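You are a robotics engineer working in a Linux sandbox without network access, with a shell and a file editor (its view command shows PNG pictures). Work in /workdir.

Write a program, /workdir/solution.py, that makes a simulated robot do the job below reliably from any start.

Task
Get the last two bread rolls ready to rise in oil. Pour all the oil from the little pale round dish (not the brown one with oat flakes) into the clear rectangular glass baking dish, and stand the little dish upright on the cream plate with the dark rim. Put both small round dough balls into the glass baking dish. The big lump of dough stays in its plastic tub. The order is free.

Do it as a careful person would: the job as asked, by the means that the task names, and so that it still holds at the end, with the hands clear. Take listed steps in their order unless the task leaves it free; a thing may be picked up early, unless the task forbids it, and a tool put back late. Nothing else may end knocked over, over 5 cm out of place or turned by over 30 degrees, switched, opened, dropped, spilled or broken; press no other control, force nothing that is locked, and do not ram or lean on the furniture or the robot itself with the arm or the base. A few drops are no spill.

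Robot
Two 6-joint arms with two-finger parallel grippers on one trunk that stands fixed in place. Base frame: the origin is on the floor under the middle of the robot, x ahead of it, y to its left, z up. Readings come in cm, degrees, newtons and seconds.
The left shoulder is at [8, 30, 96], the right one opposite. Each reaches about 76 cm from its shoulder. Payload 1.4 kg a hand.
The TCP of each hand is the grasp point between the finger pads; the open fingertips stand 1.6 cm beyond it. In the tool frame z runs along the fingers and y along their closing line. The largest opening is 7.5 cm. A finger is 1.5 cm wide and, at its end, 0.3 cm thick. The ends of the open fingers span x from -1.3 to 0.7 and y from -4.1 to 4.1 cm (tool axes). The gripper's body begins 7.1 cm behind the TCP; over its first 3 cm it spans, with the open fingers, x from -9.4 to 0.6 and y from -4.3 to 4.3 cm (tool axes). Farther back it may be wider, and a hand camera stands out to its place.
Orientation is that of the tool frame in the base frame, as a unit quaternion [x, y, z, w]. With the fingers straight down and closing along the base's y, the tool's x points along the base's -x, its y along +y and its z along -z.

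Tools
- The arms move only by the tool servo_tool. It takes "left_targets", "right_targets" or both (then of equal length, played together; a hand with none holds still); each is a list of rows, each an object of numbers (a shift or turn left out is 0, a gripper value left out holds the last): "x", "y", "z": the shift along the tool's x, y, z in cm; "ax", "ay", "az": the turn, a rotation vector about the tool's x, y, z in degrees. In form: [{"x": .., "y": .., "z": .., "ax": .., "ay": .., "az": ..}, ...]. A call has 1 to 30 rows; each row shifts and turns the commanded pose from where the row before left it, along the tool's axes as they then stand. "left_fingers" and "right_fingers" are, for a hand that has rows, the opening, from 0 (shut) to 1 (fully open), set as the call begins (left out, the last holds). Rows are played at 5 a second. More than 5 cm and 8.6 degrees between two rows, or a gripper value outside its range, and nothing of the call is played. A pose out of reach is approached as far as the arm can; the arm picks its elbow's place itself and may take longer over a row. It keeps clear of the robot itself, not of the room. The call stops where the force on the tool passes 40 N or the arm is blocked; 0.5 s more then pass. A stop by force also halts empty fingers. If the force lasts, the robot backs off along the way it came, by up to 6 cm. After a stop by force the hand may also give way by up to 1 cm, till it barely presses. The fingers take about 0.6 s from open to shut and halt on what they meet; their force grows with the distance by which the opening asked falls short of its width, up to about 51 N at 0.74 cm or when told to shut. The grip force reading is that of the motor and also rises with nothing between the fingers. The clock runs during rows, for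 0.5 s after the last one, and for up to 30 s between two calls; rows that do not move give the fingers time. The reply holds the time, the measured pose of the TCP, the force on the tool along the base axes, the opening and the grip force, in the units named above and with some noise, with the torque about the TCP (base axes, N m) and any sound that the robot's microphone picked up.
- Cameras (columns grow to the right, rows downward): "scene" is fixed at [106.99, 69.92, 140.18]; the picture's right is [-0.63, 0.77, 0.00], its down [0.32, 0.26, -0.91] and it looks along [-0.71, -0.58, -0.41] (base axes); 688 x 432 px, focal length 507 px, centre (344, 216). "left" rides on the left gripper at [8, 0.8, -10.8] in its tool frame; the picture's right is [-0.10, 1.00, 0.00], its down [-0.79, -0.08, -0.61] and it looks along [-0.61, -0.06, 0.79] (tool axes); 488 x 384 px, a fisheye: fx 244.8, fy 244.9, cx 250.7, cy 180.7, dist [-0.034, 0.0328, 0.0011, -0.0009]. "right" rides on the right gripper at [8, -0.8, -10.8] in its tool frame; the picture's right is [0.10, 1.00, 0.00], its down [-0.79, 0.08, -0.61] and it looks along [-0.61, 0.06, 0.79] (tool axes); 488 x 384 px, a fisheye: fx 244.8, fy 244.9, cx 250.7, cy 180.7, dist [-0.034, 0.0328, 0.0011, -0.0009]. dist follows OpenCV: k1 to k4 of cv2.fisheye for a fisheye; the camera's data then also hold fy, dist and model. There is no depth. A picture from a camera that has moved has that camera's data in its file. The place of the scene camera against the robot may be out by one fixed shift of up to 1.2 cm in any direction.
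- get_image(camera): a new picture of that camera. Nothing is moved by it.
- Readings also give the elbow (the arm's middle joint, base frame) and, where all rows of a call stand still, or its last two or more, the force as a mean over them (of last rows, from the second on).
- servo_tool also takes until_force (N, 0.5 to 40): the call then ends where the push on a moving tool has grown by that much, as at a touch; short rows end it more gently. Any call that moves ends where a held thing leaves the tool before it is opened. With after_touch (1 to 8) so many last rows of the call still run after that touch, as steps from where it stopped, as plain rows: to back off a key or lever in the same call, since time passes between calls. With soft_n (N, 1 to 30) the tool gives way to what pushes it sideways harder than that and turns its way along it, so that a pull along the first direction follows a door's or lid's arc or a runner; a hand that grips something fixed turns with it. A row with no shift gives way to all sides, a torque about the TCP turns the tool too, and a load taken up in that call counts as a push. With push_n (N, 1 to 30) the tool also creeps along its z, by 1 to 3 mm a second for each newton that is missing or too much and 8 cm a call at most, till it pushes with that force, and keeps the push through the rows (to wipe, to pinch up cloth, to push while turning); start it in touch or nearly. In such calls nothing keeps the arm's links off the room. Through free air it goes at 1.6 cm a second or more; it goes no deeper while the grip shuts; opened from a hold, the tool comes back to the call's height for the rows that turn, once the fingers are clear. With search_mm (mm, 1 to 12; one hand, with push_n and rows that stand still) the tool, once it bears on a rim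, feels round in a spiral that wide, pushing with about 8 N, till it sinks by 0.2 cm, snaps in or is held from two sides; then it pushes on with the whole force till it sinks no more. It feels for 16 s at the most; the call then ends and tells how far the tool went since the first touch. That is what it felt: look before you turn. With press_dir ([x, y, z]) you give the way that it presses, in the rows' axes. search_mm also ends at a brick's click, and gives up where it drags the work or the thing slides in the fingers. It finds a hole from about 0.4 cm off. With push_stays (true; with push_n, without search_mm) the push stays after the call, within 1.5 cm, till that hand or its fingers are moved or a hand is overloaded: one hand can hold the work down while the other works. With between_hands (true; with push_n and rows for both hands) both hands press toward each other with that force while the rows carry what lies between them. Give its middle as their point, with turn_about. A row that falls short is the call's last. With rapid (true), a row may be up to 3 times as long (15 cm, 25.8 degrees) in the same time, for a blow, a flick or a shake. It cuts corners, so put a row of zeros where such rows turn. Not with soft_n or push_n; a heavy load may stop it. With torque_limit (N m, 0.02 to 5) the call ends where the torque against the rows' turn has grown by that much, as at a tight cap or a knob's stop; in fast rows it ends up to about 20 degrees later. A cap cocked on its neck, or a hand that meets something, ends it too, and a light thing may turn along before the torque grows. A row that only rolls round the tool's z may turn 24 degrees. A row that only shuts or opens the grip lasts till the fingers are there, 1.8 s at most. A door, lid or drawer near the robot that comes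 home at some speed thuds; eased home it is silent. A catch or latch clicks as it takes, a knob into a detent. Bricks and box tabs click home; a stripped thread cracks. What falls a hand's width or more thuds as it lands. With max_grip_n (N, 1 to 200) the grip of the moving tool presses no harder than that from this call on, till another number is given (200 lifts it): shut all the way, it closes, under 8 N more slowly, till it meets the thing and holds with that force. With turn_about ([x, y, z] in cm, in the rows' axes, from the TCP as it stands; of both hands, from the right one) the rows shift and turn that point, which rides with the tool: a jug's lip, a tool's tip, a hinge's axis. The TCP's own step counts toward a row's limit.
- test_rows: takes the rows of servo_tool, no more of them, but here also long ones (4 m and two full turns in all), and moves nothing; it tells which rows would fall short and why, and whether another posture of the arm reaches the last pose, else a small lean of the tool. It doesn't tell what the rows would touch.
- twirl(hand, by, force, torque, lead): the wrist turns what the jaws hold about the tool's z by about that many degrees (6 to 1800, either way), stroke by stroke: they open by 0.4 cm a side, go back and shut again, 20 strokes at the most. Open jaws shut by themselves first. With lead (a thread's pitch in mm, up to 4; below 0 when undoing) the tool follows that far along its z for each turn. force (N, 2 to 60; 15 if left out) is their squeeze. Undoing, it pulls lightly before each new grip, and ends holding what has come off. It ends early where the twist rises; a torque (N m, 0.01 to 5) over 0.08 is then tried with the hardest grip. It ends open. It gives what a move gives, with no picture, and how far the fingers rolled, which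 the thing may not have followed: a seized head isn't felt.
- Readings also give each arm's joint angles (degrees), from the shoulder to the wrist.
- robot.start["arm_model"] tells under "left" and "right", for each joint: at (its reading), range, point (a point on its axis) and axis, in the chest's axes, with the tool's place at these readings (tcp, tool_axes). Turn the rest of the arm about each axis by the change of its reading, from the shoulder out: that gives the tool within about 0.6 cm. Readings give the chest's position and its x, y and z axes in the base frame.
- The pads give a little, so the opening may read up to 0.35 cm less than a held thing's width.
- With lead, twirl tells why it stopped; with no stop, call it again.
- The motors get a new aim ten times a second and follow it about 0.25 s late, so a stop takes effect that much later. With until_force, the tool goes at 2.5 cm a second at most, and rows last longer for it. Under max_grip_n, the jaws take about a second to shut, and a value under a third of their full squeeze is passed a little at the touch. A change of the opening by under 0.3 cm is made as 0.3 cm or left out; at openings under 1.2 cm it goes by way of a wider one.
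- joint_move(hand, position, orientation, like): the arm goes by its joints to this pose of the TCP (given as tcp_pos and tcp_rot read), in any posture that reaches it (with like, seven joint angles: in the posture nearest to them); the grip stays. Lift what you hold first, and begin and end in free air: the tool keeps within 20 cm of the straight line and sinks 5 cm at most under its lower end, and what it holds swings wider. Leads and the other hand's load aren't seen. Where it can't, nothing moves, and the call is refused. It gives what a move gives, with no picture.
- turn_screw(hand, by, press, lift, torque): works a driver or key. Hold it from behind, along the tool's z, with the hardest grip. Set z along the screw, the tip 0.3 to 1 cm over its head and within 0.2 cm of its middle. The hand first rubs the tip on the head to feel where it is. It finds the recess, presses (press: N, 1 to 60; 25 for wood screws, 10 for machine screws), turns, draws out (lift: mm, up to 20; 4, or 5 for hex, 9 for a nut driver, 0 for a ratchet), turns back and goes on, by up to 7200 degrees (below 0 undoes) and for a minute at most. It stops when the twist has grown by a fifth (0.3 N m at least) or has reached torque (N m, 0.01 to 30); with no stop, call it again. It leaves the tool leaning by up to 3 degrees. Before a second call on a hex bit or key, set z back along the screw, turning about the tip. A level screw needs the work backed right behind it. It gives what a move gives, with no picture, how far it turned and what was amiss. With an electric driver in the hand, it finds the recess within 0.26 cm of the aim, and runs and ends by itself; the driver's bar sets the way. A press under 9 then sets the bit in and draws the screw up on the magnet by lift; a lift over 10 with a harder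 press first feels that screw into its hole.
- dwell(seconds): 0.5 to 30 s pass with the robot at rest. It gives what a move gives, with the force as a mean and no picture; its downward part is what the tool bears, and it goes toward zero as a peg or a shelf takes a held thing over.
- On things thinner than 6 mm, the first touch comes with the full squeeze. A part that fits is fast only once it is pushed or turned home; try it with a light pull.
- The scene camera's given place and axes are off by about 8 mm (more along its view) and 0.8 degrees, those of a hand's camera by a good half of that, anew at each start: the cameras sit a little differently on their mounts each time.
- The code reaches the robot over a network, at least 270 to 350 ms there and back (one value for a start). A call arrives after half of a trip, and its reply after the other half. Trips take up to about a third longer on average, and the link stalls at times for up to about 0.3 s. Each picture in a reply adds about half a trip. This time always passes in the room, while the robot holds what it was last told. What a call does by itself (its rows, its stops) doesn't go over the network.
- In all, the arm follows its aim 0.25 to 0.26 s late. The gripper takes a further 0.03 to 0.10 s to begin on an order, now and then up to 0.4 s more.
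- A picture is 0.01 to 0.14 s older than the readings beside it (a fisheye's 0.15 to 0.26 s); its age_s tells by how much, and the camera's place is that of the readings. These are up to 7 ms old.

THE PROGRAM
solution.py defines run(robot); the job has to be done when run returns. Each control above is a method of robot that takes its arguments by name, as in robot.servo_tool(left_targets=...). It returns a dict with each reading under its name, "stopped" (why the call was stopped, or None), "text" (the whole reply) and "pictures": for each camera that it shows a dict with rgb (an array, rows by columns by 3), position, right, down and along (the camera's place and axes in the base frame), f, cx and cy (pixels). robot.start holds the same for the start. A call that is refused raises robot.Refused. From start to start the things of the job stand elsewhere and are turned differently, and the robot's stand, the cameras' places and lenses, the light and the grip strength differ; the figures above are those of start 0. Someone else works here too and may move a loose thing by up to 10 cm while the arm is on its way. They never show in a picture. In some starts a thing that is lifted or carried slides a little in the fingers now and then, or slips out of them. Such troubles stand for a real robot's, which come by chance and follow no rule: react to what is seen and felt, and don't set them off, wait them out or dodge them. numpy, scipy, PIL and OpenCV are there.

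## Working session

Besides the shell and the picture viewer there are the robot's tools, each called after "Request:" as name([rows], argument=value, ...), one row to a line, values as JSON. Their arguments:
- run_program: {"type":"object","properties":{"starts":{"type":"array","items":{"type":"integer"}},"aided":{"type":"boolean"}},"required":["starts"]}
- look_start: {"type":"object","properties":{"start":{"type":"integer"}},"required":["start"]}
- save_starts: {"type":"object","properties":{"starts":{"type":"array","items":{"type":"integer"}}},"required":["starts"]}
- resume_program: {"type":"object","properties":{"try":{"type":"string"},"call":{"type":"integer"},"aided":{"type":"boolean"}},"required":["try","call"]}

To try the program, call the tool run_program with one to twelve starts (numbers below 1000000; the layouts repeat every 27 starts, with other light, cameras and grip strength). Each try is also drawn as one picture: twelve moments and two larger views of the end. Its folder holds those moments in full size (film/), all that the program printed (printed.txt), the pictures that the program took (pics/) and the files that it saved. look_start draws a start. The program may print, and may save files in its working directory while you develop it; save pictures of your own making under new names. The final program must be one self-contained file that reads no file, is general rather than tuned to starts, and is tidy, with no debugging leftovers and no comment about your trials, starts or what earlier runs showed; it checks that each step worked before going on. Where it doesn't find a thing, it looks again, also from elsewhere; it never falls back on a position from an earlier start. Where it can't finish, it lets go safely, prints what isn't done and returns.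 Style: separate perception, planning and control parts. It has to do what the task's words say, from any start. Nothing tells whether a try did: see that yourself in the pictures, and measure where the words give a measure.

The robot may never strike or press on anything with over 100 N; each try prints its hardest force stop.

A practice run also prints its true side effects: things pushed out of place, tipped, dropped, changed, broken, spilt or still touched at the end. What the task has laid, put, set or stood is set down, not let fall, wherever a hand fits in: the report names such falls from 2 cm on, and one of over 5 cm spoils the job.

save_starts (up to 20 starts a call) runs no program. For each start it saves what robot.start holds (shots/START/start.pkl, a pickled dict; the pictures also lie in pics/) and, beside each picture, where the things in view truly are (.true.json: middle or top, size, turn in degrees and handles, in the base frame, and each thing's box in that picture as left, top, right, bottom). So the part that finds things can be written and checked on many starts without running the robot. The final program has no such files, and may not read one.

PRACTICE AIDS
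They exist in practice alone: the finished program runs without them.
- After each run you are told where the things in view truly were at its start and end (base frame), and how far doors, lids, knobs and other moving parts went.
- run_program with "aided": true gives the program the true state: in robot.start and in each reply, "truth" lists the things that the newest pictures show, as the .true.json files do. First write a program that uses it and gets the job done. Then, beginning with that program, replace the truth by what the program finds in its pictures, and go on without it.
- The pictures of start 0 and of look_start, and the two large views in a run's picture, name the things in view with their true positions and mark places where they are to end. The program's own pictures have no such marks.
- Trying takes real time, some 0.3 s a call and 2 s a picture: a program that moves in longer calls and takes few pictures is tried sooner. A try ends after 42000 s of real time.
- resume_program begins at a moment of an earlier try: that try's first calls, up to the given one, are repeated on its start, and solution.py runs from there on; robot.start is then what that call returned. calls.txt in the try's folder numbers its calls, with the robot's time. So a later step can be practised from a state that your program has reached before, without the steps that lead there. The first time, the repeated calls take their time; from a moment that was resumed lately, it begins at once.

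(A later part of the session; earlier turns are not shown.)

```bash
cd /workdir && cat src/a_geom.py src/d_ctrl.py src/z_dev.py
```

```text
import itertools
from dataclasses import dataclass, field, replace

import cv2
import numpy as np
from scipy import ndimage, optimize
from scipy.spatial.transform import Rotation

WORKTOP = 90.0
BOWL_RADIUS, BOWL_HEIGHT, BOWL_WALL, BOWL_SLOPE = 4.2, 3.0, 0.3, 13.0
PLATE_RADIUS, PLATE_HEIGHT, PLATE_FLOOR = 8.9, 1.9, 0.4
GLASS_RIM, GLASS_CORNER, GLASS_HANDLE = np.array([16.3, 11.2]), 4.0, 19.7
GLASS_HEIGHT, GLASS_FLOOR = 5.5, 0.5
BALL_RADIUS, BALL_MIDDLE = 2.45, 1.75
FULL_OPENING = 7.5
UP = np.array([0.0, 0.0, 1.0])
HANDS = ("left", "right")
WORK_AREA = ((26.0, -40.0), (82.0, 64.0))


def rot(vector):
    return Rotation.from_rotvec(np.asarray(vector, float), degrees=True).as_matrix()


def rotvec(matrix):
    return Rotation.from_matrix(matrix).as_rotvec(degrees=True)


def pose(position=(0, 0, 0), axes=np.eye(3)):
    position, axes = np.asarray(position, float), np.asarray(axes, float)
    result = np.zeros(np.broadcast_shapes(position.shape[:-1], axes.shape[:-2]) + (4, 4))
    result[..., :3, :3], result[..., :3, 3], result[..., 3, 3] = axes, position, 1
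    return result


def shifted(frame, shift):
    return pose(frame[..., :3, 3] + shift, frame[..., :3, :3])


def apply(frame, points):
    return np.asarray(points, float) @ np.swapaxes(frame[..., :3, :3], -1, -2) + frame[..., None, :3, 3]


def inverse(frame):
    return np.linalg.inv(frame)


def unit(vector):
    return vector / np.linalg.norm(vector, axis=-1, keepdims=True)


def distance(a, b):
    return float(np.hypot(a[0] - b[0], a[1] - b[1]))


def around(place, reach):
    return np.asarray(place[:2]) - reach, np.asarray(place[:2]) + reach


def in_work_area(place):
    return bool(np.all((place[:2] > WORK_AREA[0]) & (place[:2] < WORK_AREA[1])))


def tool_pose(readings, hand):
    return pose(readings[hand + "_tcp_pos"], Rotation.from_quat(readings[hand + "_tcp_rot"]).as_matrix())


def grid(*axes):
    return np.array(list(itertools.product(*axes)), float)


def spin(degrees):
    return rot(np.multiply.outer(degrees, UP))


def tool_axes(heading, tilt, roll=0.0):
    """Fingers down, tilted toward the heading and rolled about themselves."""
    angles = np.stack(np.broadcast_arrays(heading, 180 - np.asarray(tilt, float), roll), -1)
    return Rotation.from_euler("ZYZ", angles, degrees=True).as_matrix()


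def rounded_box_distance(points, half, corner):
    q = np.abs(points) - (np.asarray(half) - corner)
    return np.linalg.norm(np.maximum(q, 0), axis=-1) + np.minimum(q.max(-1), 0) - corner


def glass_frame(glass):
    return pose([glass[0], glass[1], WORKTOP], rot([0, 0, glass[2]]))


def depth_in_glass(places, glass):
    """How far inside the glass dish's rim these places lie, seen from above."""
    local = (np.asarray(places)[..., :2] - glass[:2]) @ rot([0, 0, glass[2]])[:2, :2]
    return -rounded_box_distance(local, GLASS_RIM, GLASS_CORNER)


@dataclass
class World:
    """Where the things were last seen: x and y, and for the glass dish also its turn."""
    bowl: np.ndarray = None
    plate: np.ndarray = None
    glass: np.ndarray = None
    loose_balls: list = field(default_factory=list)
    laid_balls: list = field(default_factory=list)

    @property
    def balls(self):
        return self.loose_balls + [apply(glass_frame(self.glass), [place])[0] for place in self.laid_balls]

    def in_glass(self, place):
        return depth_in_glass(place, self.glass) > -1.0

    def add_laid_ball(self, place):
        """Keeps a ball's place in the glass dish's own frame, as it moves with the dish."""
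        local = apply(inverse(glass_frame(self.glass)), [[*place[:2], WORKTOP]])[0]
        if all(distance(other, local) > 4.5 for other in self.laid_balls):
            self.laid_balls.append(local)


class Mishap(Exception):
    """A step did not go as planned; it may work when tried afresh."""


class NotFound(Mishap):
    """A thing is nowhere to be seen on the worktop."""


class Arm:
    """Moves one hand through poses in the base frame and keeps its readings."""
    SAFE_HEIGHT = WORKTOP + GLASS_HEIGHT + 4.5

    def __init__(self, robot, hand):
        self.robot, self.hand = robot, hand
        self.side = 1 if hand == "left" else -1
        self.kinematics = Kinematics(robot.start, hand)
        self.rest = pose([28, self.side * 46, 112], tool_axes(self.side * 5, 20))
        self.read(robot.start)
        self.aim = self.pose

    def read(self, readings):
        self.pose = tool_pose(readings, self.hand)
        self.opening = readings[self.hand + "_gripper_width"]

    def rows(self, path):
        """The servo rows for this path, with overlong steps split up."""
        rows, last = [], self.aim
        for goal in path:
            for left in range(int(max(gap(last, goal) / (4.8, 8.4))) + 1, 0, -1):
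                step = inverse(last) @ between(last, goal, 1 / left)
                values = map(float, [*step[:3, 3], *rotvec(step[:3, :3])])
                rows.append(dict(zip(("x", "y", "z", "ax", "ay", "az"), values)))
                last = last @ step
        return rows

    def play(self, path, opening=None, **options):
        rows = self.rows(path)
        if opening is not None:
            options[self.hand + "_fingers"] = float(opening / FULL_OPENING)
        for first in range(0, len(rows), 30):
            reply = self.robot.servo_tool(**{self.hand + "_targets": rows[first:first + 30]}, **options)
            self.read(reply)
            if reply["stopped"]:
                break
        note('  %s t=%.1f aim %s lag %s %s open %.2f F %s %s' % (self.hand, reply['time_s'], path[-1][:3, 3], self.pose[:3, 3] - path[-1][:3, 3], rotvec(self.pose[:3, :3] @ path[-1][:3, :3].T).round(1), self.opening, reply[self.hand + '_wrist_force'], reply['stopped'] or ''), *[l for l in reply['text'].split('\n') if 'reach' in l or 'sound' in l or 'hear' in l])  # DEBUG
        arrived = not reply["stopped"] and all(gap(path[-1], self.pose) < (3.5, 8.0))
        self.aim = path[-1] if arrived else self.pose
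        if not arrived:
            raise Mishap(reply["stopped"] or f"the {self.hand} hand fell short of its goal")

    def move(self, *waypoints, speed=16.0, turn_speed=36.0, **options):
        self.play(within_reach(self.kinematics, eased_path([self.aim, *waypoints], speed, turn_speed)), **options)

    def travel(self, goal, height=SAFE_HEIGHT, **options):
        """Goes to the goal above everything that stands on the worktop."""
        lifted = [shifted(end, max(0, height - end[2, 3]) * UP) for end in (self.aim, goal)]
        self.move(*lifted, goal, **options)

    def park(self):
        if gap(self.pose, self.rest)[0] > 3:
            self.travel(self.rest)

    def ahead_of(self, goal):
        """The aim that takes the hand to the goal while the joints lag as they do now."""
        return pose(goal[:3, 3] + self.aim[:3, 3] - self.pose[:3, 3],
                    goal[:3, :3] @ self.pose[:3, :3].T @ self.aim[:3, :3])

    def settle(self, goal, tolerance=0.25, tries=3, speed=5.0):
        """Brings the readings to the goal in spite of the joints' sag and friction."""
        for _ in range(tries):
            if any(gap(goal, self.pose) > (tolerance, 1.5)):
                self.move(self.ahead_of(goal), speed=speed, turn_speed=12.0)

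    def touch_down(self, goal):
        """Lowers the hand at the goal's place till it no longer follows, then eases off."""
        self.settle(shifted(goal, 1.1 * UP), 0.5, 1)
        for _ in range(7):
            height = self.pose[2, 3]
            self.move(self.ahead_of(pose([*goal[:2, 3], height - 0.6], goal[:3, :3])), speed=3.0)
            if height - self.pose[2, 3] < 0.15 and self.pose[2, 3] - self.aim[2, 3] > 0.9:
                break
        self.move(shifted(self.aim, (self.pose[2, 3] - self.aim[2, 3]) * UP), speed=4.0)

    def grip(self, opening, force=200.0, rows=3):
        self.play([self.aim] * rows, opening, max_grip_n=force)

    def wait(self, seconds):
        self.read(self.robot.dwell(seconds=seconds))
        note('  wait open %.2f' % self.opening)  # DEBUG

    def let_grip_settle(self):
        """Waits till the fingers no longer sink into what they hold."""
        for _ in range(4):
            opening = self.opening
            self.wait(1.0)
            if opening - self.opening < 0.1:
                break


import pickle as _pk, sys as _sys, time as _time, traceback as _tb
np.set_printoptions(precision=2, suppress=True, linewidth=250)
_notes = []
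def note(*a): _notes.append(' '.join(str(x) for x in a))
class _Rec:
    def __init__(s, r):
        s._r = r; s.start = r.start; s.Refused = r.Refused; s.log = [('start', {}, r.start)]; s.T = None
    def __getattr__(s, n):
        f = getattr(s._r, n)
        def g(*a, **k):
            o = f(*a, **k)
            st = [x.name for x in _tb.extract_stack()[:-1] if x.name not in ('run', '_run', 'attempt', 'look', 'play', 'move', '<module>')][-3:]
            s.log.append((n, dict(k, _a=a, tag='.'.join(st[-2:]), stack=st), o))
            if n == 'get_image':
                t = ['%s %s%s' % (t['name'][:5], t['centre'], ' tilt %s' % t['tilt'] if t.get('tilt') and t['name'] != 'dough ball' else '') for t in o.get('truth') or [] if t['name'] in ('oil dish', 'side plate', 'glass baking dish', 'dough ball')]
                note('PIC #%d' % (len(s.log) - 1), k['camera'], '.'.join(st), '|'.join(sorted(t)))
            return o
        return g
_run = run
def run(robot):
    robot = _Rec(robot); t0 = _time.process_time()
    try:
        _run(robot)
    except Exception:
        note(_tb.format_exc()); raise
    finally:
        note('cpu %.0f' % (_time.process_time() - t0))
        _pk.dump(robot.log, open('log.pkl', 'wb')); open('dbg.txt', 'w').write('\n'.join(_notes) + '\n')
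```

```bash
cd /workdir && cat src/c_plan.py
```

```text
PINCH_LEANS, PINCH_DEPTH, PINCH_OPENING = (45.0, 52.0), 1.6, 2.6
CARRY_LIFT, POUR_TILT = 8.3, 112.0
# The bowl's heading before and after tipping, and the way in which it tips, in degrees.
POUR_STYLES = [(10, -30, 65), (10, -30, 80), (15, -15, 80), (15, 0, 95), (30, -15, 95), (40, 0, 95), (15, 15, 110),
               (30, 0, 110), (40, 15, 110), (45, 0, 125), (45, 15, 125), (30, 30, 125), (50, 30, 125)]
BALL_OPENING, RELEASE_OPENING = 6.8, 6.0
LEAST_ROOM = 0.2


class Kinematics:
    """Joint model of one arm, for whole batches of poses."""
    STRAIGHT_ELBOW = 20.0

    def __init__(self, start, hand):
        model = start["arm_model"][hand]
        chest = np.array(start["chest position"])
        used = np.linalg.norm(model["axis"], axis=1) > 0.5
        self.home = np.array(model["at"])[used]
        self.limits = np.array(model["range"])[used]
        self.limits[2, 0] = self.STRAIGHT_ELBOW
        self.points = np.array(model["point"])[used] + chest
        self.axes = unit(np.array(model["axis"])[used])
        self.tool = pose(model["tcp"] + chest, rot(rotvec(np.array(model["tool_axes"]).T)))
        self.base = self.points[0, :2]

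    def heading(self, position):
        position = np.asarray(position)
        return np.degrees(np.arctan2(position[..., 1] - self.base[1], position[..., 0] - self.base[0]))

    def forward(self, joints):
        frame = np.tile(np.eye(4), (len(joints), 1, 1))
        points, axes = [], []
        for point, axis, angle in zip(self.points, self.axes, (joints - self.home).T):
            points.append(frame[:, :3, :3] @ point + frame[:, :3, 3])
            axes.append(frame[:, :3, :3] @ axis)
            turn = rot(angle[:, None] * axis)
            frame = frame @ pose(point - turn @ point, turn)
        return frame @ self.tool, np.stack(points, 1), np.stack(axes, 1)

    def solve(self, poses):
        joints = np.tile([0.0, 30, 85, 30, 90, 0], (len(poses), 1))
        joints[:, 0] = self.heading(poses[:, :3, 3]) * self.axes[0, 2]
        for _ in range(18):
            now, points, axes = self.forward(joints)
            turn = np.radians(rotvec(poses[:, :3, :3] @ now[:, :3, :3].transpose(0, 2, 1)))
            error = np.concatenate([poses[:, :3, 3] - now[:, :3, 3], 20 * turn], 1)
            jacobian = np.concatenate([np.cross(axes, now[:, None, :3, 3] - points), 20 * axes], 2)
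            normal = jacobian @ jacobian.transpose(0, 2, 1) + np.eye(6)
            step = np.degrees(np.linalg.solve(normal, jacobian @ error[..., None])[..., 0])
            step *= 30 / np.maximum(30, np.abs(step).max(1, keepdims=True))
            joints = np.clip(joints + step, self.limits[:, 0] - 5, self.limits[:, 1] + 5)
        return joints, np.linalg.norm(error, axis=1)

    def margin(self, poses):
        """Degrees left to the nearest joint limit; negative when out of reach."""
        poses = np.asarray(poses)
        joints, error = self.solve(poses.reshape(-1, 4, 4))
        left = np.minimum(joints - self.limits[:, 0], self.limits[:, 1] - joints).min(1)
        return np.where(error < 0.1, left, -10 - error).reshape(poses.shape[:-2])


def hand_points(opening):
    """Points on the fingers, the gripper's body and the camera, in the tool frame."""
    sections = np.array([[1.6, -0.7, 0.4, 0.3], [0, -1.3, 0.7, 0.6], [-2, -3.0, 0.8, 1.2],
                         [-4.5, -5.5, 1.0, 2.2], [-6, -9.4, 1.0, 2.6], [-7.1, -9.4, 1.0, 2.6]])
    points = []
    for z in np.linspace(1.6, -7.1, 9):
        back, front, thick = (np.interp(-z, -sections[:, 0], column) for column in sections[:, 1:].T)
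        points += itertools.product(np.linspace(back, front, 3),
                                    [s * (opening / 2 + t) for s in (-1, 1) for t in (0, thick)], [z])
    points += itertools.product([-9.4, -4.4, 0.6], [-4.3, 0, 4.3], [-7.1, -10.1])
    points += itertools.product([-7.4, -1.4], [-3, 3], [-13, -16, -20])
    points += itertools.product([2, 4, 6], [0], [-11.7])
    points += [(8.7 + x, y, -11.7 + z) for x, z in ((1.5, 0), (-1.5, 0), (0, 1.5), (0, -1.5)) for y in (-1.9, 1.9)]
    return np.array(points)


PINCHING_HAND = hand_points(0.5)


def glass_clearance(points, glass):
    local = apply(inverse(glass_frame(glass)), points)
    above = local[..., 2] - GLASS_HEIGHT
    inside = depth_in_glass(points, glass) - 0.7 - 1.4 * np.clip(-above / GLASS_HEIGHT, 0, 1)
    outside = rounded_box_distance(local[..., :2], (GLASS_HANDLE, GLASS_RIM[1] + 0.7), 6.5)
    return corner_distance(np.maximum(inside, outside), above)


def column_clearance(points, place, radius, height):
    return corner_distance(np.linalg.norm(points[..., :2] - place[:2], axis=-1) - radius,
                           points[..., 2] - WORKTOP - height)


def corner_distance(sideways, above):
    return np.hypot(np.maximum(sideways, 0), np.maximum(above, 0)) + np.minimum(np.maximum(sideways, above), 0)


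def clearance(poses, points, glass=None, bowl=None, plate=None, balls=()):
    """Least distance between the given things and the tool's points, for each pose."""
    placed = apply(poses, points)
    columns = [(bowl, BOWL_RADIUS, BOWL_HEIGHT + PLATE_FLOOR), (plate, PLATE_RADIUS, PLATE_HEIGHT)]
    columns += [(ball, BALL_RADIUS + 0.2, 2 * BALL_MIDDLE + GLASS_FLOOR) for ball in balls]
    rooms = [column_clearance(placed, *column) for column in columns if column[0] is not None]
    if glass is not None:
        rooms.append(glass_clearance(placed, glass))
    return np.min(rooms, axis=(0, -1))


def bowl_pinch(side, lean):
    """Tool pose that pinches the bowl's wall on one side, in the bowl's frame (rim centre, x ahead)."""
    slope, lean = np.radians(BOWL_SLOPE), np.radians(lean)
    across = np.array([0, np.cos(slope), -side * np.sin(slope)])
    along = -np.cos(lean) * up_the_wall(side) + np.sin(lean) * np.array([1.0, 0, 0])
    position = np.array([-0.6, side * (BOWL_RADIUS - BOWL_WALL / 2), 0]) - (PINCH_DEPTH - 1.35) * up_the_wall(side)
    return pose(position, np.column_stack([np.cross(across, along), across, along]))


def side_of(pinch):
    return np.sign(pinch[1, 3])


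def up_the_wall(side):
    return np.array([0, side * np.sin(np.radians(BOWL_SLOPE)), np.cos(np.radians(BOWL_SLOPE))])


def pinch_depth(in_tool):
    """How far the fingertips reach down past the rim of a bowl with this pose in the tool frame."""
    return -apply(inverse(in_tool), FINGER[1:3])[:, 2].min()


def bowl_points():
    rings = [(BOWL_RADIUS, 0), (3.5, -2), (2.2, -BOWL_HEIGHT)]
    return np.concatenate([spin(np.arange(0, 360, 22.5)) @ [radius, 0, z] for radius, z in rings])


def plan_bowl_pick(kinematics, world, pinch):
    """The bowl's heading for the pinch, and the room that the hand has there."""
    swing = np.arange(-60, 61, 7.5)
    headings = kinematics.heading(world.bowl) + side_of(pinch) * 15 + swing
    poses = pose([*world.bowl[:2], WORKTOP + BOWL_HEIGHT], spin(headings)) @ pinch
    plate = world.plate if distance(world.plate, world.bowl) > PLATE_RADIUS else None
    room = clearance(poses, hand_points(PINCH_OPENING), world.glass, None, plate, world.balls)
    margin = np.minimum(kinematics.margin(poses), kinematics.margin(shifted(poses, CARRY_LIFT * UP)))
    score = np.where(margin > 3, np.minimum(room, 4) + 0.1 * np.minimum(margin, 15) - 0.01 * np.abs(swing), -np.inf)
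    best = np.argmax(score)
    return headings[best], room[best] if margin[best] > 3 else -np.inf


def pour_poses(option, tilts, in_bowl):
    """Tool poses that tip the bowl over one point of its rim, as low as the glass dish allows."""
    x, y, first_heading, last_heading, direction = option
    lip = BOWL_RADIUS * spin(direction)[:, 0]
    headings = np.interp(tilts, [15, POUR_TILT], [first_heading, last_heading])
    axes = spin(headings) @ rot(np.outer(tilts, np.cross(UP, unit(lip))))
    bowl = pose(np.array([x, y, 0]) - axes @ lip, axes)
    lowest = apply(bowl, np.concatenate([bowl_points(), apply(in_bowl, PINCHING_HAND)]))[..., 2].min(1)
    return shifted(bowl, np.outer(WORKTOP + GLASS_HEIGHT + 2.8 - lowest, UP)) @ in_bowl


def plan_pour(kinematics, glass, in_bowl):
    """Where and how to tip the bowl, and how far the oil then lands from the glass dish's wall."""
    side = side_of(in_bowl)
    choices = np.array([(x, y, *style) for x, y in grid(np.arange(-11, 11.1, 2), np.arange(-6, 6.1, 2))
                        for style in POUR_STYLES])
    places = apply(glass_frame(glass), choices[:, :3] * [1, 1, 0])[:, :2]
    headings = kinematics.heading(places)[:, None] + side * choices[:, 2:4]
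    options = np.column_stack([places, headings, -side * choices[:, 4]])
    toward = spin(options[:, 2] + options[:, 4])[:, :2, 0]
    room = np.minimum(depth_in_glass(places - 1.5 * toward, glass), depth_in_glass(places + 2.5 * toward, glass))
    order = np.argsort(-room)
    for group in np.array_split(order, 8):
        poses = [pour_poses(option, np.linspace(0, POUR_TILT, 5), in_bowl) for option in options[group]]
        margin = kinematics.margin(poses).min(1)
        if margin.max() > 5:
            best = group[np.argmax(np.where(margin > 5, room[group] + 0.1 * np.minimum(margin, 15), -np.inf))]
            return options[best], room[best]
    return None, -np.inf


def plan_bowl_place(kinematics, world, in_bowl):
    """The bowl's pose on the plate, near its middle, and the room that the hand has there."""
    side = side_of(in_bowl)
    choices = grid(np.arange(-60, 61, 7.5), (0, 0.75, 1.5, 2.25))
    heading = kinematics.heading(world.plate)
    middle = np.array([*world.plate[:2], WORKTOP + PLATE_FLOOR + BOWL_HEIGHT])
    bowls = pose(middle - np.outer(choices[:, 1], spin(heading)[:, 0]), spin(heading + side * 25 + choices[:, 0]))
    poses = bowls @ in_bowl
    room = clearance(poses, hand_points(PINCH_OPENING), world.glass, balls=world.balls)
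    margin = kinematics.margin(poses)
    score = np.minimum(room, 4) + 0.15 * np.minimum(margin, 20) - 0.01 * np.abs(choices[:, 0]) - 0.8 * choices[:, 1]
    best = np.argmax(np.where(margin > 3, score, -np.inf))
    return bowls[best], room[best] if margin[best] > 3 else -np.inf


def rate_oil_job(kinematics, world, pinch, full):
    """How comfortably one arm with this pinch does what is left; -inf if not even the next step."""
    def rooms(grip):
        pour = plan_pour(kinematics, world.glass, grip)[1] if full else 0.0
        return np.array([pour, plan_bowl_place(kinematics, world, grip)[1]])

    pick = plan_bowl_pick(kinematics, world, pinch)[1]
    if pick < LEAST_ROOM:
        return -np.inf
    straight = rooms(pinch)
    if straight[0 if full else 1] < LEAST_ROOM:
        return -np.inf
    askew = rooms(pose(axes=rot([5 * side_of(pinch), 3, 0])) @ pinch)
    return min(pick, 3.0) + np.clip(straight, -6, (8, 3)).sum() + 0.1 * np.clip(askew, -6, (8, 3)).sum()


def plan_ball_pick(kinematics, world, ball):
    """Tool pose round the ball with the fingertips on the worktop, and the room that the hand has there."""
    middle = np.array([*ball[:2], WORKTOP + BALL_MIDDLE])
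    choices = grid(np.arange(-75, 76, 15), np.arange(5, 51, 5), np.arange(-90, 91, 15))
    axes = tool_axes(kinematics.heading(middle) + choices[:, 0], choices[:, 1], choices[:, 2])
    points = hand_points(BALL_OPENING)
    fingers = points[:, 2] > -7.2
    poses = pose(middle + 0.2 * axes[:, :, 0] + [0.7, 0.7, 0] * axes[:, :, 2], axes)
    lift = WORKTOP - apply(poses, points[fingers])[..., 2].min(1)
    poses = shifted(poses, np.outer(lift, UP))
    room = np.minimum(clearance(poses, points, world.glass, world.bowl, world.plate, world.balls),
                      apply(poses, points[~fingers])[..., 2].min(1) - WORKTOP - 0.5)
    margin = kinematics.margin(poses)
    score = (2 * np.minimum(room, 2.0) - 4 * np.maximum(lift, 0) + 0.15 * np.minimum(margin, 15)
             - np.abs(choices - [0, 20, 0]) @ [0.01, 0.02, 0.005])
    best = np.argmax(np.where(margin > 3, score, -np.inf))
    note('ball pick', choices[best], 'room %.1f lift %.1f margin %.1f' % (room[best], lift[best], margin[best]))  # DEBUG
    return poses[best], room[best] if margin[best] > 3 else -np.inf


def plan_ball_place(kinematics, world, in_tool):
    """Tool pose that rests the ball on the glass dish's floor, much as it lay, and the room there."""
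    choices = grid(np.arange(-10, 10.1, 2.5), (-3, 0, 3), np.arange(10, 51, 5), np.arange(-90, 91, 15))
    places = apply(glass_frame(world.glass), choices[:, :3] * [1, 1, 0] + [0, 0, GLASS_FLOOR + BALL_MIDDLE])
    axes = tool_axes(kinematics.heading(places), choices[:, 2], choices[:, 3])
    tipped = np.degrees(np.arccos(np.clip(axes[:, 2] @ in_tool[:3, 2], -1, 1)))
    places, axes, tipped = (values[tipped < 35] for values in (places, axes, tipped))
    poses, points = pose(places - axes @ in_tool[:3, 3], axes), hand_points(RELEASE_OPENING)
    lift = np.maximum(0, WORKTOP + GLASS_FLOOR - apply(poses, points)[..., 2].min(1))
    poses = shifted(poses, np.outer(lift, UP))
    room = np.minimum(clearance(poses, points, world.glass, world.bowl, world.plate, world.balls),
                      depth_in_glass(places, world.glass) - 2 - BALL_RADIUS)
    for other in world.balls:
        room = np.minimum(room, np.linalg.norm(places[:, :2] - other[:2], axis=1) - 2 * BALL_RADIUS)
    margin = kinematics.margin(poses)
    score = 2 * np.minimum(room, 3.0) - 3 * lift + 0.15 * np.minimum(margin, 15) - 0.04 * tipped
    if not world.laid_balls:
        score += 0.15 * np.minimum(np.linalg.norm(places[:, :2] - world.glass[:2], axis=1), 5.0)
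    best = np.argmax(np.where(margin > 3, score, -np.inf))
    note('ball place', places[best], 'room %.1f lift %.1f margin %.1f tipped %.0f' % (room[best], lift[best], margin[best], tipped[best]))  # DEBUG
    return poses[best], room[best] if margin[best] > 3 else -np.inf


def viewpoint(kinematics, target, back=9.0, height=19.0):
    """Tool pose from which the hand's camera looks down on the target, past the fingertips."""
    heading = kinematics.heading(target)
    reach = np.clip(distance(target, kinematics.base) - back, 24.0, 48.0)
    position = np.array([*kinematics.base, WORKTOP + height]) + reach * spin(heading)[:, 0]
    return pose(position, tool_axes(heading, 18))


def within_reach(kinematics, path):
    """The path, with each pose tilted outward about the TCP as little as is needed to reach it."""
    path = np.array(path)
    for index in np.flatnonzero(kinematics.margin(path) < 2):
        goal = path[index]
        axis = -spin(kinematics.heading(goal[:3, 3]))[:, 1]
        options = pose(goal[:3, 3], rot(np.outer(np.arange(0, 61, 1.5), axis)) @ goal[:3, :3])
        path[index] = options[np.argmax(np.minimum(kinematics.margin(options), 2))]
    return list(path)


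def between(a, b, part):
    turn = rot(part * rotvec(a[:3, :3].T @ b[:3, :3]))
    return pose(a[:3, 3] + part * (b[:3, 3] - a[:3, 3]), a[:3, :3] @ turn)


def gap(a, b):
    """The distance and the angle between two poses."""
    return np.array([np.linalg.norm(b[:3, 3] - a[:3, 3]), np.linalg.norm(rotvec(a[:3, :3].T @ b[:3, :3]))])


def eased_path(waypoints, speed, turn_speed):
    """Poses at the row rate along straight legs, starting and ending gently."""
    legs = [max(*gap(a, b) / (speed, turn_speed), 1e-6) for a, b in zip(waypoints, waypoints[1:])]
    knots = np.concatenate([[0], np.cumsum(legs)])
    count = int(np.ceil(knots[-1] * 5 * np.pi / 2)) + 1
    path = []
    for time in knots[-1] * (1 - np.cos(np.linspace(0, np.pi, count + 1)[1:])) / 2:
        leg = min(np.searchsorted(knots, time, "right") - 1, len(legs) - 1)
        path.append(between(waypoints[leg], waypoints[leg + 1], (time - knots[leg]) / legs[leg]))
    return path
```

```bash
cd /workdir && cat src/b0_view.py src/b1_find.py
```

```text
class View:
    """One picture: its camera model, its colours and a map of its edges."""

    def __init__(self, picture):
        axes = np.column_stack([picture["right"], picture["down"], picture["along"]])
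        self.frame = pose(picture["position"], rot(rotvec(axes)))
        self.focal = np.array([picture["f"], picture.get("fy", picture["f"])])
        self.centre = np.array([picture["cx"], picture["cy"]]) - 0.5
        self.fisheye = picture.get("dist")
        self.hand = self.tool = None
        self.rgb = picture["rgb"]
        self.lab = cv2.cvtColor(self.rgb.astype(np.float32) / 255, cv2.COLOR_RGB2Lab)
        self.white = np.median(self.lab[self.lab[..., 0] >= np.percentile(self.lab[..., 0], 70)], 0)
        self.edges, self.blurred = thin_edges(self.lab), {}

    def project(self, points):
        local = (points - self.frame[:3, 3]) @ self.frame[:3, :3]
        radius = np.hypot(local[..., 0], local[..., 1]) + 1e-9
        if self.fisheye is None:
            scale = 1 / np.maximum(local[..., 2], 1e-3)
        else:
            angle = np.minimum(np.arctan2(radius, local[..., 2]), 1.6)
            scale = angle * np.polyval([*self.fisheye[::-1], 1], angle ** 2) / radius
        return local[..., :2] * scale[..., None] * self.focal + self.centre

    def eye_in(self, frame):
        return (inverse(frame) @ self.frame)[..., :3, 3]

    def match(self, segments, blur):
        """How well edges run along each set of short 3D segments: 1 at best, 0 by chance."""
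        if blur not in self.blurred:
            edges = cv2.GaussianBlur(self.edges, None, blur) * np.float32(blur * np.sqrt(2 * np.pi))
            edges /= np.maximum(1, np.linalg.norm(edges, axis=-1, keepdims=True))
            self.blurred[blur] = np.dstack([edges, np.ones_like(edges[..., 0])])
        ends = self.project(segments)
        x, y = np.moveaxis(ends[..., 1, :] - ends[..., 0, :], -1, 0)
        cosine, sine, in_view = np.moveaxis(sample(self.blurred[blur], ends.mean(-2)), -1, 0)
        along = (cosine * (y * y - x * x) - sine * 2 * x * y) / (x * x + y * y + 1e-9)
        return along.mean(-1) / (0.4 + 0.6 * in_view.mean(-1))

    def colours(self, points):
        """Lightness (1 is white), chroma and hue at these points, freed of the picture's colour cast."""
        lab = sample(self.lab, self.project(points))
        lightness = lab[:, 0] / self.white[0]
        a, b = np.median(lab[:, 1:] - np.outer(lightness, self.white[1:]), 0)
        return lightness, np.hypot(a, b), np.degrees(np.arctan2(b, a))


def sample(image, pixels):
    flat = pixels.reshape(-1, pixels.shape[-2], 2).astype(np.float32)
    parts = [cv2.remap(image, part, None, cv2.INTER_LINEAR) for part in np.array_split(flat, len(flat) // 30000 + 1)]
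    return np.concatenate(parts).reshape(pixels.shape[:-1] + image.shape[2:])


def thin_edges(lab, faint=1.2):
    """One-pixel colour edges as doubled-angle vectors, nearly independent of contrast."""
    smooth = cv2.GaussianBlur(lab * np.float32([1, 1.5, 1.5]), None, 0.9)
    dx, dy = (cv2.Sobel(smooth, -1, *order, scale=1 / 8) for order in ((1, 0), (0, 1)))
    doubled = (dx * dx - dy * dy + 2j * dx * dy).sum(-1)
    strength, angle = np.sqrt(np.abs(doubled)), np.angle(doubled)
    pixels = np.dstack(np.meshgrid(np.arange(lab.shape[1]), np.arange(lab.shape[0])))
    step = np.dstack([np.cos(angle / 2), np.sin(angle / 2)])
    crest = (strength >= sample(strength, pixels + step)) & (strength > sample(strength, pixels - step))
    weight = crest * strength ** 2 / (strength ** 2 + faint ** 2)
    return np.dstack([weight * np.cos(angle), weight * np.sin(angle)]).astype(np.float32)


def climb(score, guess, spread, blurs=(3.0, 2.0, 1.2), count=120, rounds=14):
    """Maximises score(batch of parameters, blur) by differential evolution, from coarse to fine."""
    random = np.random.default_rng(0)
    crowd = np.vstack([guess, guess + spread * random.standard_normal((count - 1, len(guess)))])
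    for blur in blurs:
        values = score(crowd, blur)
        for _ in range(rounds):
            leaders = crowd[random.choice(np.argsort(-values)[:count // 6], count)]
            first, second = crowd[random.integers(count, size=(2, count))]
            trials = crowd + random.uniform(0.3, 0.9, (count, 1)) * (leaders - crowd + first - second)
            results = score(trials, blur)
            better = results > values
            crowd[better], values[better] = trials[better], results[better]
    return crowd[np.argmax(values)], float(values.max())


def segments_of(points):
    return np.stack([points[:-1], points[1:]], 1)


def arc(radius, height, first=0.0, last=360.0, count=48):
    return segments_of(spin(np.linspace(first, last, count + 1)) @ np.array([radius, 0, height]))


def resampled(points, count, measure=None):
    steps = np.linalg.norm(np.diff(points if measure is None else measure, axis=0), axis=1)
    lengths = np.concatenate([[0], np.cumsum(steps)])
    wanted = np.linspace(0, lengths[-1], count + 1)
    return np.column_stack([np.interp(wanted, lengths, column) for column in points.T])


def placed(frames, segments):
    return apply(frames, segments.reshape(*segments.shape[:-3], -1, 3)).reshape(frames.shape[:-2] + segments.shape[-3:])


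def silhouette(profile, eye, count):
    """Outline of a body of revolution with these (radius, height) rings, seen from the eye."""
    points = np.concatenate([spin(np.arange(0, 360, 4.0)) @ [radius, 0, z] for radius, z in resampled(profile, 12)])
    across = unit(np.cross(UP, eye))
    seen = unit(points - eye) @ np.column_stack([across, np.cross(unit(eye), across)])
    hull = cv2.convexHull(seen.astype(np.float32), returnPoints=False)[:, 0]
    hull = np.append(hull, hull[0])
    return segments_of(resampled(points[hull], count, seen[hull]))


FINGER = np.array([[-4.1, 0, -3.5], [-0.87, 0, 1.39], [0.6, 0, 1.38], [0.6, 0.26, 1.38],
                   [0.44, 0.78, -0.91], [0.49, 2.2, -4.41], [0.9, 2.28, -6]])
PAD = np.array([-0.25, 0.0, 0.75])


def fit_mount(view, tool, opening):
    """Where the camera really sits on the hand, from the outline of its fingers."""
    legs = zip(FINGER, FINGER[1:], (10, 6, 2, 8, 10, 4))
    finger = np.concatenate([segments_of(np.linspace(a, b, count + 1)) for a, b, count in legs]) + [0, opening / 2, 0]
    outline = np.concatenate([finger, finger * [1, -1, 1]])

    def score(offsets, blur):
        frames = tool @ pose(offsets[:, :3], rot(offsets[:, 3:]))
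        return view.match(placed(frames, outline), blur) - 0.016 * np.square(offsets).sum(1)

    offset, _ = climb(score, np.zeros(6), np.full(6, 0.5), (4.0, 2.0, 1.2))
    return inverse(tool @ pose(offset[:3], rot(offset[3:]))) @ view.frame


BOWL_PROFILE = np.array([[BOWL_RADIUS, 0], [4.0, -1], [3.35, -2], [2.72, -2.6], [2.2, -BOWL_HEIGHT]])
BALL_PROFILE = np.array([[BALL_RADIUS * np.cos(a), BALL_MIDDLE * np.sin(a)] for a in np.linspace(-1.4, 1.4, 15)])


def mirrored(quarter, count):
    segments = segments_of(resampled(np.pad(quarter, ((0, 0), (0, 1))), count))
    return np.concatenate([segments * [x, y, 1] for x in (-1, 1) for y in (-1, 1)])


def glass_outline(eye=None):
    rim = np.array([[16.1, 0], [16.1, 7.3], [15.6, 9.1], [14.3, 10.4], [12.5, 10.9], [0, 10.9]])
    flange = np.array([[19.7, 0], [19.5, 4], [18.6, 7.5], [17.2, 10], [15.2, 11.4], [12.5, 11.8], [0, 11.8]])
    return np.concatenate([mirrored(rim, 12), mirrored(flange, 14)])


def bowl_outline(eye):
    toward = np.degrees(np.arctan2(eye[1], eye[0]))
    near_lip = arc(BOWL_RADIUS - BOWL_WALL, 0, toward - 70, toward + 70, 20)
    return np.concatenate([silhouette(BOWL_PROFILE, eye, 56), near_lip])


def plate_outline(eye=None):
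    return np.concatenate([arc(8.15, 0), arc(PLATE_RADIUS, 0, count=24)])


def ball_outline(eye):
    return silhouette(BALL_PROFILE, eye, 40)


def squeezed_ball_outline(eye):
    return silhouette(BALL_PROFILE * [0.86, 1.15], eye, 40)


def inner_colours(view, frame, profile):
    edge = silhouette(profile, view.eye_in(frame), 40)[:, 0]
    inner = np.concatenate([edge.mean(0) + part * (edge - edge.mean(0)) for part in (0.3, 0.55, 0.8)])
    return view.colours(apply(frame, inner))


def is_pale(view, frame):
    lightness, chroma, _ = inner_colours(view, frame, BOWL_PROFILE)
    return np.median(lightness) > 0.3 and chroma < 9


def has_dark_rim(view, frame):
    well, chroma, _ = view.colours(apply(frame, arc(7.0, -0.5)[:, 0]))
    rim = view.colours(apply(frame, arc(8.5, 0)[:, 0]))[0]
    return np.median((well - rim)[well > 0]) > 0.2 and chroma < 9


def is_dough(view, frame):
    """Dough-coloured and shaded like a ball, unlike the flat smears in the glass dish."""
    lightness, chroma, hue = inner_colours(view, frame, BALL_PROFILE)
    middle, bright = np.percentile(lightness, [50, 95])
    return middle > 0.45 and bright > 1.08 * middle and chroma > 9 and 60 < hue < 86


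def has_oil(view, frame):
    """Whether the bowl's floor looks greener than the top of its far wall."""
    eye = view.eye_in(frame)
    away = np.degrees(np.arctan2(-eye[1], -eye[0]))
    patches = np.concatenate([arc(radius, -2.2, count=12) for radius in (0.4, 0.8, 1.2)]), arc(3.8, -0.45, away - 70, away + 70)
    floor, wall = (np.median(sample(view.lab, view.project(apply(frame, patch[:, 0]))), 0) for patch in patches)
    note('oil tint', floor[1] - wall[1] * floor[0] / wall[0])  # DEBUG
    return floor[1] - wall[1] * floor[0] / wall[0] < -2.2


def dough_in_fingers(view):
    _, chroma, hue = inner_colours(view, view.tool @ pose([0, 0, 0.5], 0.7 * np.eye(3)), BALL_PROFILE)
    note('dough in fingers', chroma, hue)  # DEBUG
    return chroma > 9 and 55 < hue < 90


@dataclass(frozen=True, eq=False)
class Shape:
    """What a thing looks like, and how far its turn, size and tilt may be from a first guess."""
    name: str
    height: float
    outline: object
    step: float
    coloured: object = lambda view, frame: True
    turn: float = 0.0
    size: float = 0.0
    tilt: float = 3.0
    dented: object = None


GLASS = Shape("glass dish", GLASS_HEIGHT - 0.2, glass_outline, 1.5, turn=4.0)
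BOWL = Shape("oil dish", BOWL_HEIGHT, bowl_outline, 0.6, is_pale)
PLATE = Shape("plate", PLATE_HEIGHT - 0.1, plate_outline, 0.8, has_dark_rim)
BALL = Shape("dough ball", BALL_MIDDLE, ball_outline, 0.5, is_dough, size=0.05, tilt=0.3, dented=squeezed_ball_outline)
GOOD_MATCH, FAINT_MATCH = 0.48, 0.37


@dataclass
class Sighting:
    """A thing's place (x, y, turn), and the map from the room to the looking arm's readings."""
    place: np.ndarray
    to_readings: np.ndarray
    frame: np.ndarray
    match: float


def candidates(view, shape, area, count):
    """The best few places and turns for the shape on a grid over the area."""
    (x0, y0), (x1, y1) = area
    levels = np.arange(-2.0, 2.1) if view.tool is not None else np.zeros(1)
    places = grid(np.arange(x0, x1, shape.step), np.arange(y0, y1, shape.step), WORKTOP + shape.height + levels)
    pixels, eyes = view.project(places), view.frame[:3, 3] - places
    visible = np.all((pixels > 0) & (pixels < view.rgb.shape[1::-1]), 1) & (eyes[:, 2] > 0.5)
    places, eyes = places[visible], eyes[visible]
    if len(places) == 0:
        return []
    reach = np.median(np.linalg.norm(eyes, axis=1))
    slopes = np.radians(np.arange(2.5, 90, 5))
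    outlines = np.array([shape.outline(reach * np.array([np.cos(slope), 0, np.sin(slope)]))[::2] for slope in slopes])
    outlines = outlines[np.abs(np.arcsin(unit(eyes)[:, 2:]) - slopes).argmin(1)]
    bearings = np.degrees(np.arctan2(eyes[:, 1], eyes[:, 0]))
    turns = np.arange(-90, 90, 7.5) if shape.turn else [0.0]
    blur = float(np.clip(np.round(0.7 * shape.step * view.focal[0] / reach), 2, 4))
    scores = np.array([view.match(placed(pose(places, spin(turn if shape.turn else bearings)), outlines), blur)
                       for turn in turns])
    best_turn, scores, found = np.take(turns, scores.argmax(0)), scores.max(0), []
    while len(found) < count and scores.max() > 0.2:
        best = np.argmax(scores)
        found.append(np.append(places[best], best_turn[best]))
        scores[np.linalg.norm(places - places[best], axis=1) < 3.0] = 0
    return found


def refine(view, shape, guess):
    """Fits the shape near the guess, together with the error in a hand's height and tilt."""
    on_hand = view.tool is not None
    pivot = (view.tool if on_hand else view.frame)[:3, 3]
    ray = unit(guess[:3] - view.frame[:3, 3])
    across = unit(np.cross(UP, ray))
    shifts = np.array([ray, across, np.cross(ray, across) if on_hand else np.cross(UP, across)])
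    slack = np.array([shape.size, 2 * shape.size, shape.tilt * on_hand, shape.tilt * on_hand, 0.6 * on_hand])

    def frames(values):
        """The shape's poses as the camera sees them, and the errors of the hand that they imply."""
        middles, tilts = guess[:3] + values[:, :3] @ shifts, rot(np.pad(values[:, 6:], ((0, 0), (0, 1))))
        raised = np.einsum("ni,ni->n", middles - pivot, tilts[:, :, 2]) + pivot[2] - WORKTOP - shape.height
        return pose(middles, tilts @ spin(guess[3] + values[:, 3]) * (1 + values[:, None, [4, 4, 5]])), tilts, raised

    def score(values, blur):
        poses, _, raised = frames(values)
        doubt = 0.004 * np.square(np.column_stack([values[:, 4:], raised]) / (slack + 1e-4)).sum(1)
        return view.match(placed(poses, outline), blur) - doubt

    values, spread = np.zeros(8), np.array([1.2 * on_hand, 0.6, 0.6, shape.turn, *slack[:4]])
    for blurs in ((3.0, 2.0), (1.2,)):
        outline = shape.outline(view.eye_in(frames(values[None])[0][0]))
        values, match = climb(score, values, spread, blurs, 80 if on_hand else 40)
        spread = spread / 4
    (frame,), (tilt,), (raised,) = frames(values[None])
    to_readings = pose(pivot + raised * UP, tilt) @ pose(-pivot)
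    return Sighting(np.append((inverse(to_readings) @ frame)[:2, 3], guess[3] + values[3]), to_readings, frame, match)


def best_fit(view, shape, guess):
    sighting = refine(view, shape, guess)
    if shape.dented and sighting.match < 0.7:
        dented = refine(view, replace(shape, outline=shape.dented), guess)
        if dented.match > sighting.match + 0.04:
            return dented
    return sighting


def detect(view, shape, area, count=4, least_match=GOOD_MATCH):
    """All things of this shape and colour in the area, the clearest first."""
    found = []
    sightings = [best_fit(view, shape, guess) for guess in candidates(view, shape, area, count)]
    for sighting in sorted(sightings, key=lambda sighting: -sighting.match):
        new = all(distance(sighting.place, other.place) > 4 for other in found)
        if new and sighting.match > least_match and shape.coloured(view, sighting.frame):
            found.append(sighting)
    note('detect', shape.name, 'scene' if view.tool is None else 'hand', [('%.2f%s' % (s.match, '*' if any(s is f for f in found) else '' if shape.coloured(view, s.frame) else 'c'), s.place.round(1).tolist()) for s in sorted(sightings, key=lambda s: -s.match)[:4]], *([found[0].to_readings[:2, 2] * 57.3, found[0].frame[:3, 3]] if found and view.tool is not None else []))  # DEBUG
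    return found


def pinch_misfit(in_tool):
    """How far a bowl's wall is from lying between the pads (cm), and from lying flat on them (degrees)."""
    tool = inverse(in_tool)
    pad = apply(tool, [PAD])[..., 0, :]
    wall = np.interp(-pad[..., 2], -BOWL_PROFILE[:, 1], BOWL_PROFILE[:, 0]) - BOWL_WALL / 2
    askew = np.cross(unit(pad), tool[..., :3, 1])[..., 2]
    return np.stack([np.linalg.norm(pad[..., :2], axis=-1) - wall, np.degrees(askew)], -1)


def fit_bowl_in_hand(view, in_tool, pinched):
    """The bowl's pose in the tool frame near the given one, and how well it matches."""
    def poses(values):
        return pose(in_tool[:3, 3] + values[:, :3], rot(values[:, 3:] @ tilt_axes) @ in_tool[:3, :3])

    def over_rim(bowls):
        return np.abs(view.eye_in(view.tool @ bowls)[..., 2])

    def score(values, blur):
        bowls = poses(values)
        edge_on = np.maximum(0, min(1.2, over_rim(in_tool)) - over_rim(bowls))
        doubts = np.column_stack([values / slack, edge_on / 0.17, pinched * pinch_misfit(bowls) / (0.08, 3.0)])
        return view.match(placed(view.tool @ bowls, outline), blur) - 0.003 * np.square(doubts).sum(1)

    tilt_axes = np.array([unit(np.cross([0, 1, 0], in_tool[:3, 2])), [0, 1, 0]])
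    values, slack = np.zeros(5), np.array([0.5, 0.5, 0.5, *((5.0, 3.5) if pinched else (2.0, 1.5))])
    for blurs, spread in (((3.0, 2.0), slack), ((1.2,), slack / 4)):
        outline = bowl_outline(view.eye_in(view.tool @ poses(values[None])[0]))
        values, match = climb(score, values, spread, blurs, 80)
    note('bowl in hand %.2f' % match, values)  # DEBUG
    return poses(values[None])[0], match


class Eyes:
    """Takes the pictures and keeps the corrections to the cameras' given places."""

    def __init__(self, robot):
        self.robot, self.mounts = robot, {}
        self.anchors, self.scene_error = {}, pose()
        for hand in HANDS:
            view, tool = View(robot.start["pictures"][hand]), tool_pose(robot.start, hand)
            self.mounts[hand] = inverse(tool) @ view.frame, fit_mount(view, tool, robot.start[hand + "_gripper_width"])

    def look(self, camera):
        view = View(self.robot.get_image(camera=camera)["pictures"][camera])
        if camera == "scene":
            view.frame = view.frame @ self.scene_error
        else:
            given, true = self.mounts[camera]
            view.hand, view.tool = camera, view.frame @ inverse(given)
            view.frame = view.tool @ true
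        return view

    def anchor(self, shape, sighting, hand_view):
        """Corrects the scene camera by a thing whose place a hand's camera has just measured."""
        view, place = self.look("scene"), sighting.place
        found = detect(view, shape, around(place, 7), 2)
        if not found or sighting.match < 0.7:
            return
        seen = min(found, key=lambda other: distance(other.place, place)).frame[:3, 3]
        doubt = 0.03 * np.linalg.norm(hand_view.eye_in(sighting.frame))
        doubt_px = doubt * view.focal[0] / np.linalg.norm(seen - view.frame[:3, 3])
        self.anchors[shape, hand_view.hand] = [*place[:2], WORKTOP + shape.height], view.project(seen), [doubt_px]
        points, pixels, doubts = map(np.array, zip(*self.anchors.values()))
        given = view.frame @ inverse(self.scene_error)

        def misfit(error):
            moved = apply(view.frame @ inverse(given @ pose(error[:3], rot(error[3:]))), points)
            return np.append(error / [0.8, 0.8, 1.2, 0.8, 0.8, 0.8], (view.project(moved) - pixels) / doubts)

        error = optimize.least_squares(misfit, np.zeros(6), loss="soft_l1").x
        self.scene_error = pose(error[:3], rot(error[3:]))
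        note('scene error', error)  # DEBUG
```

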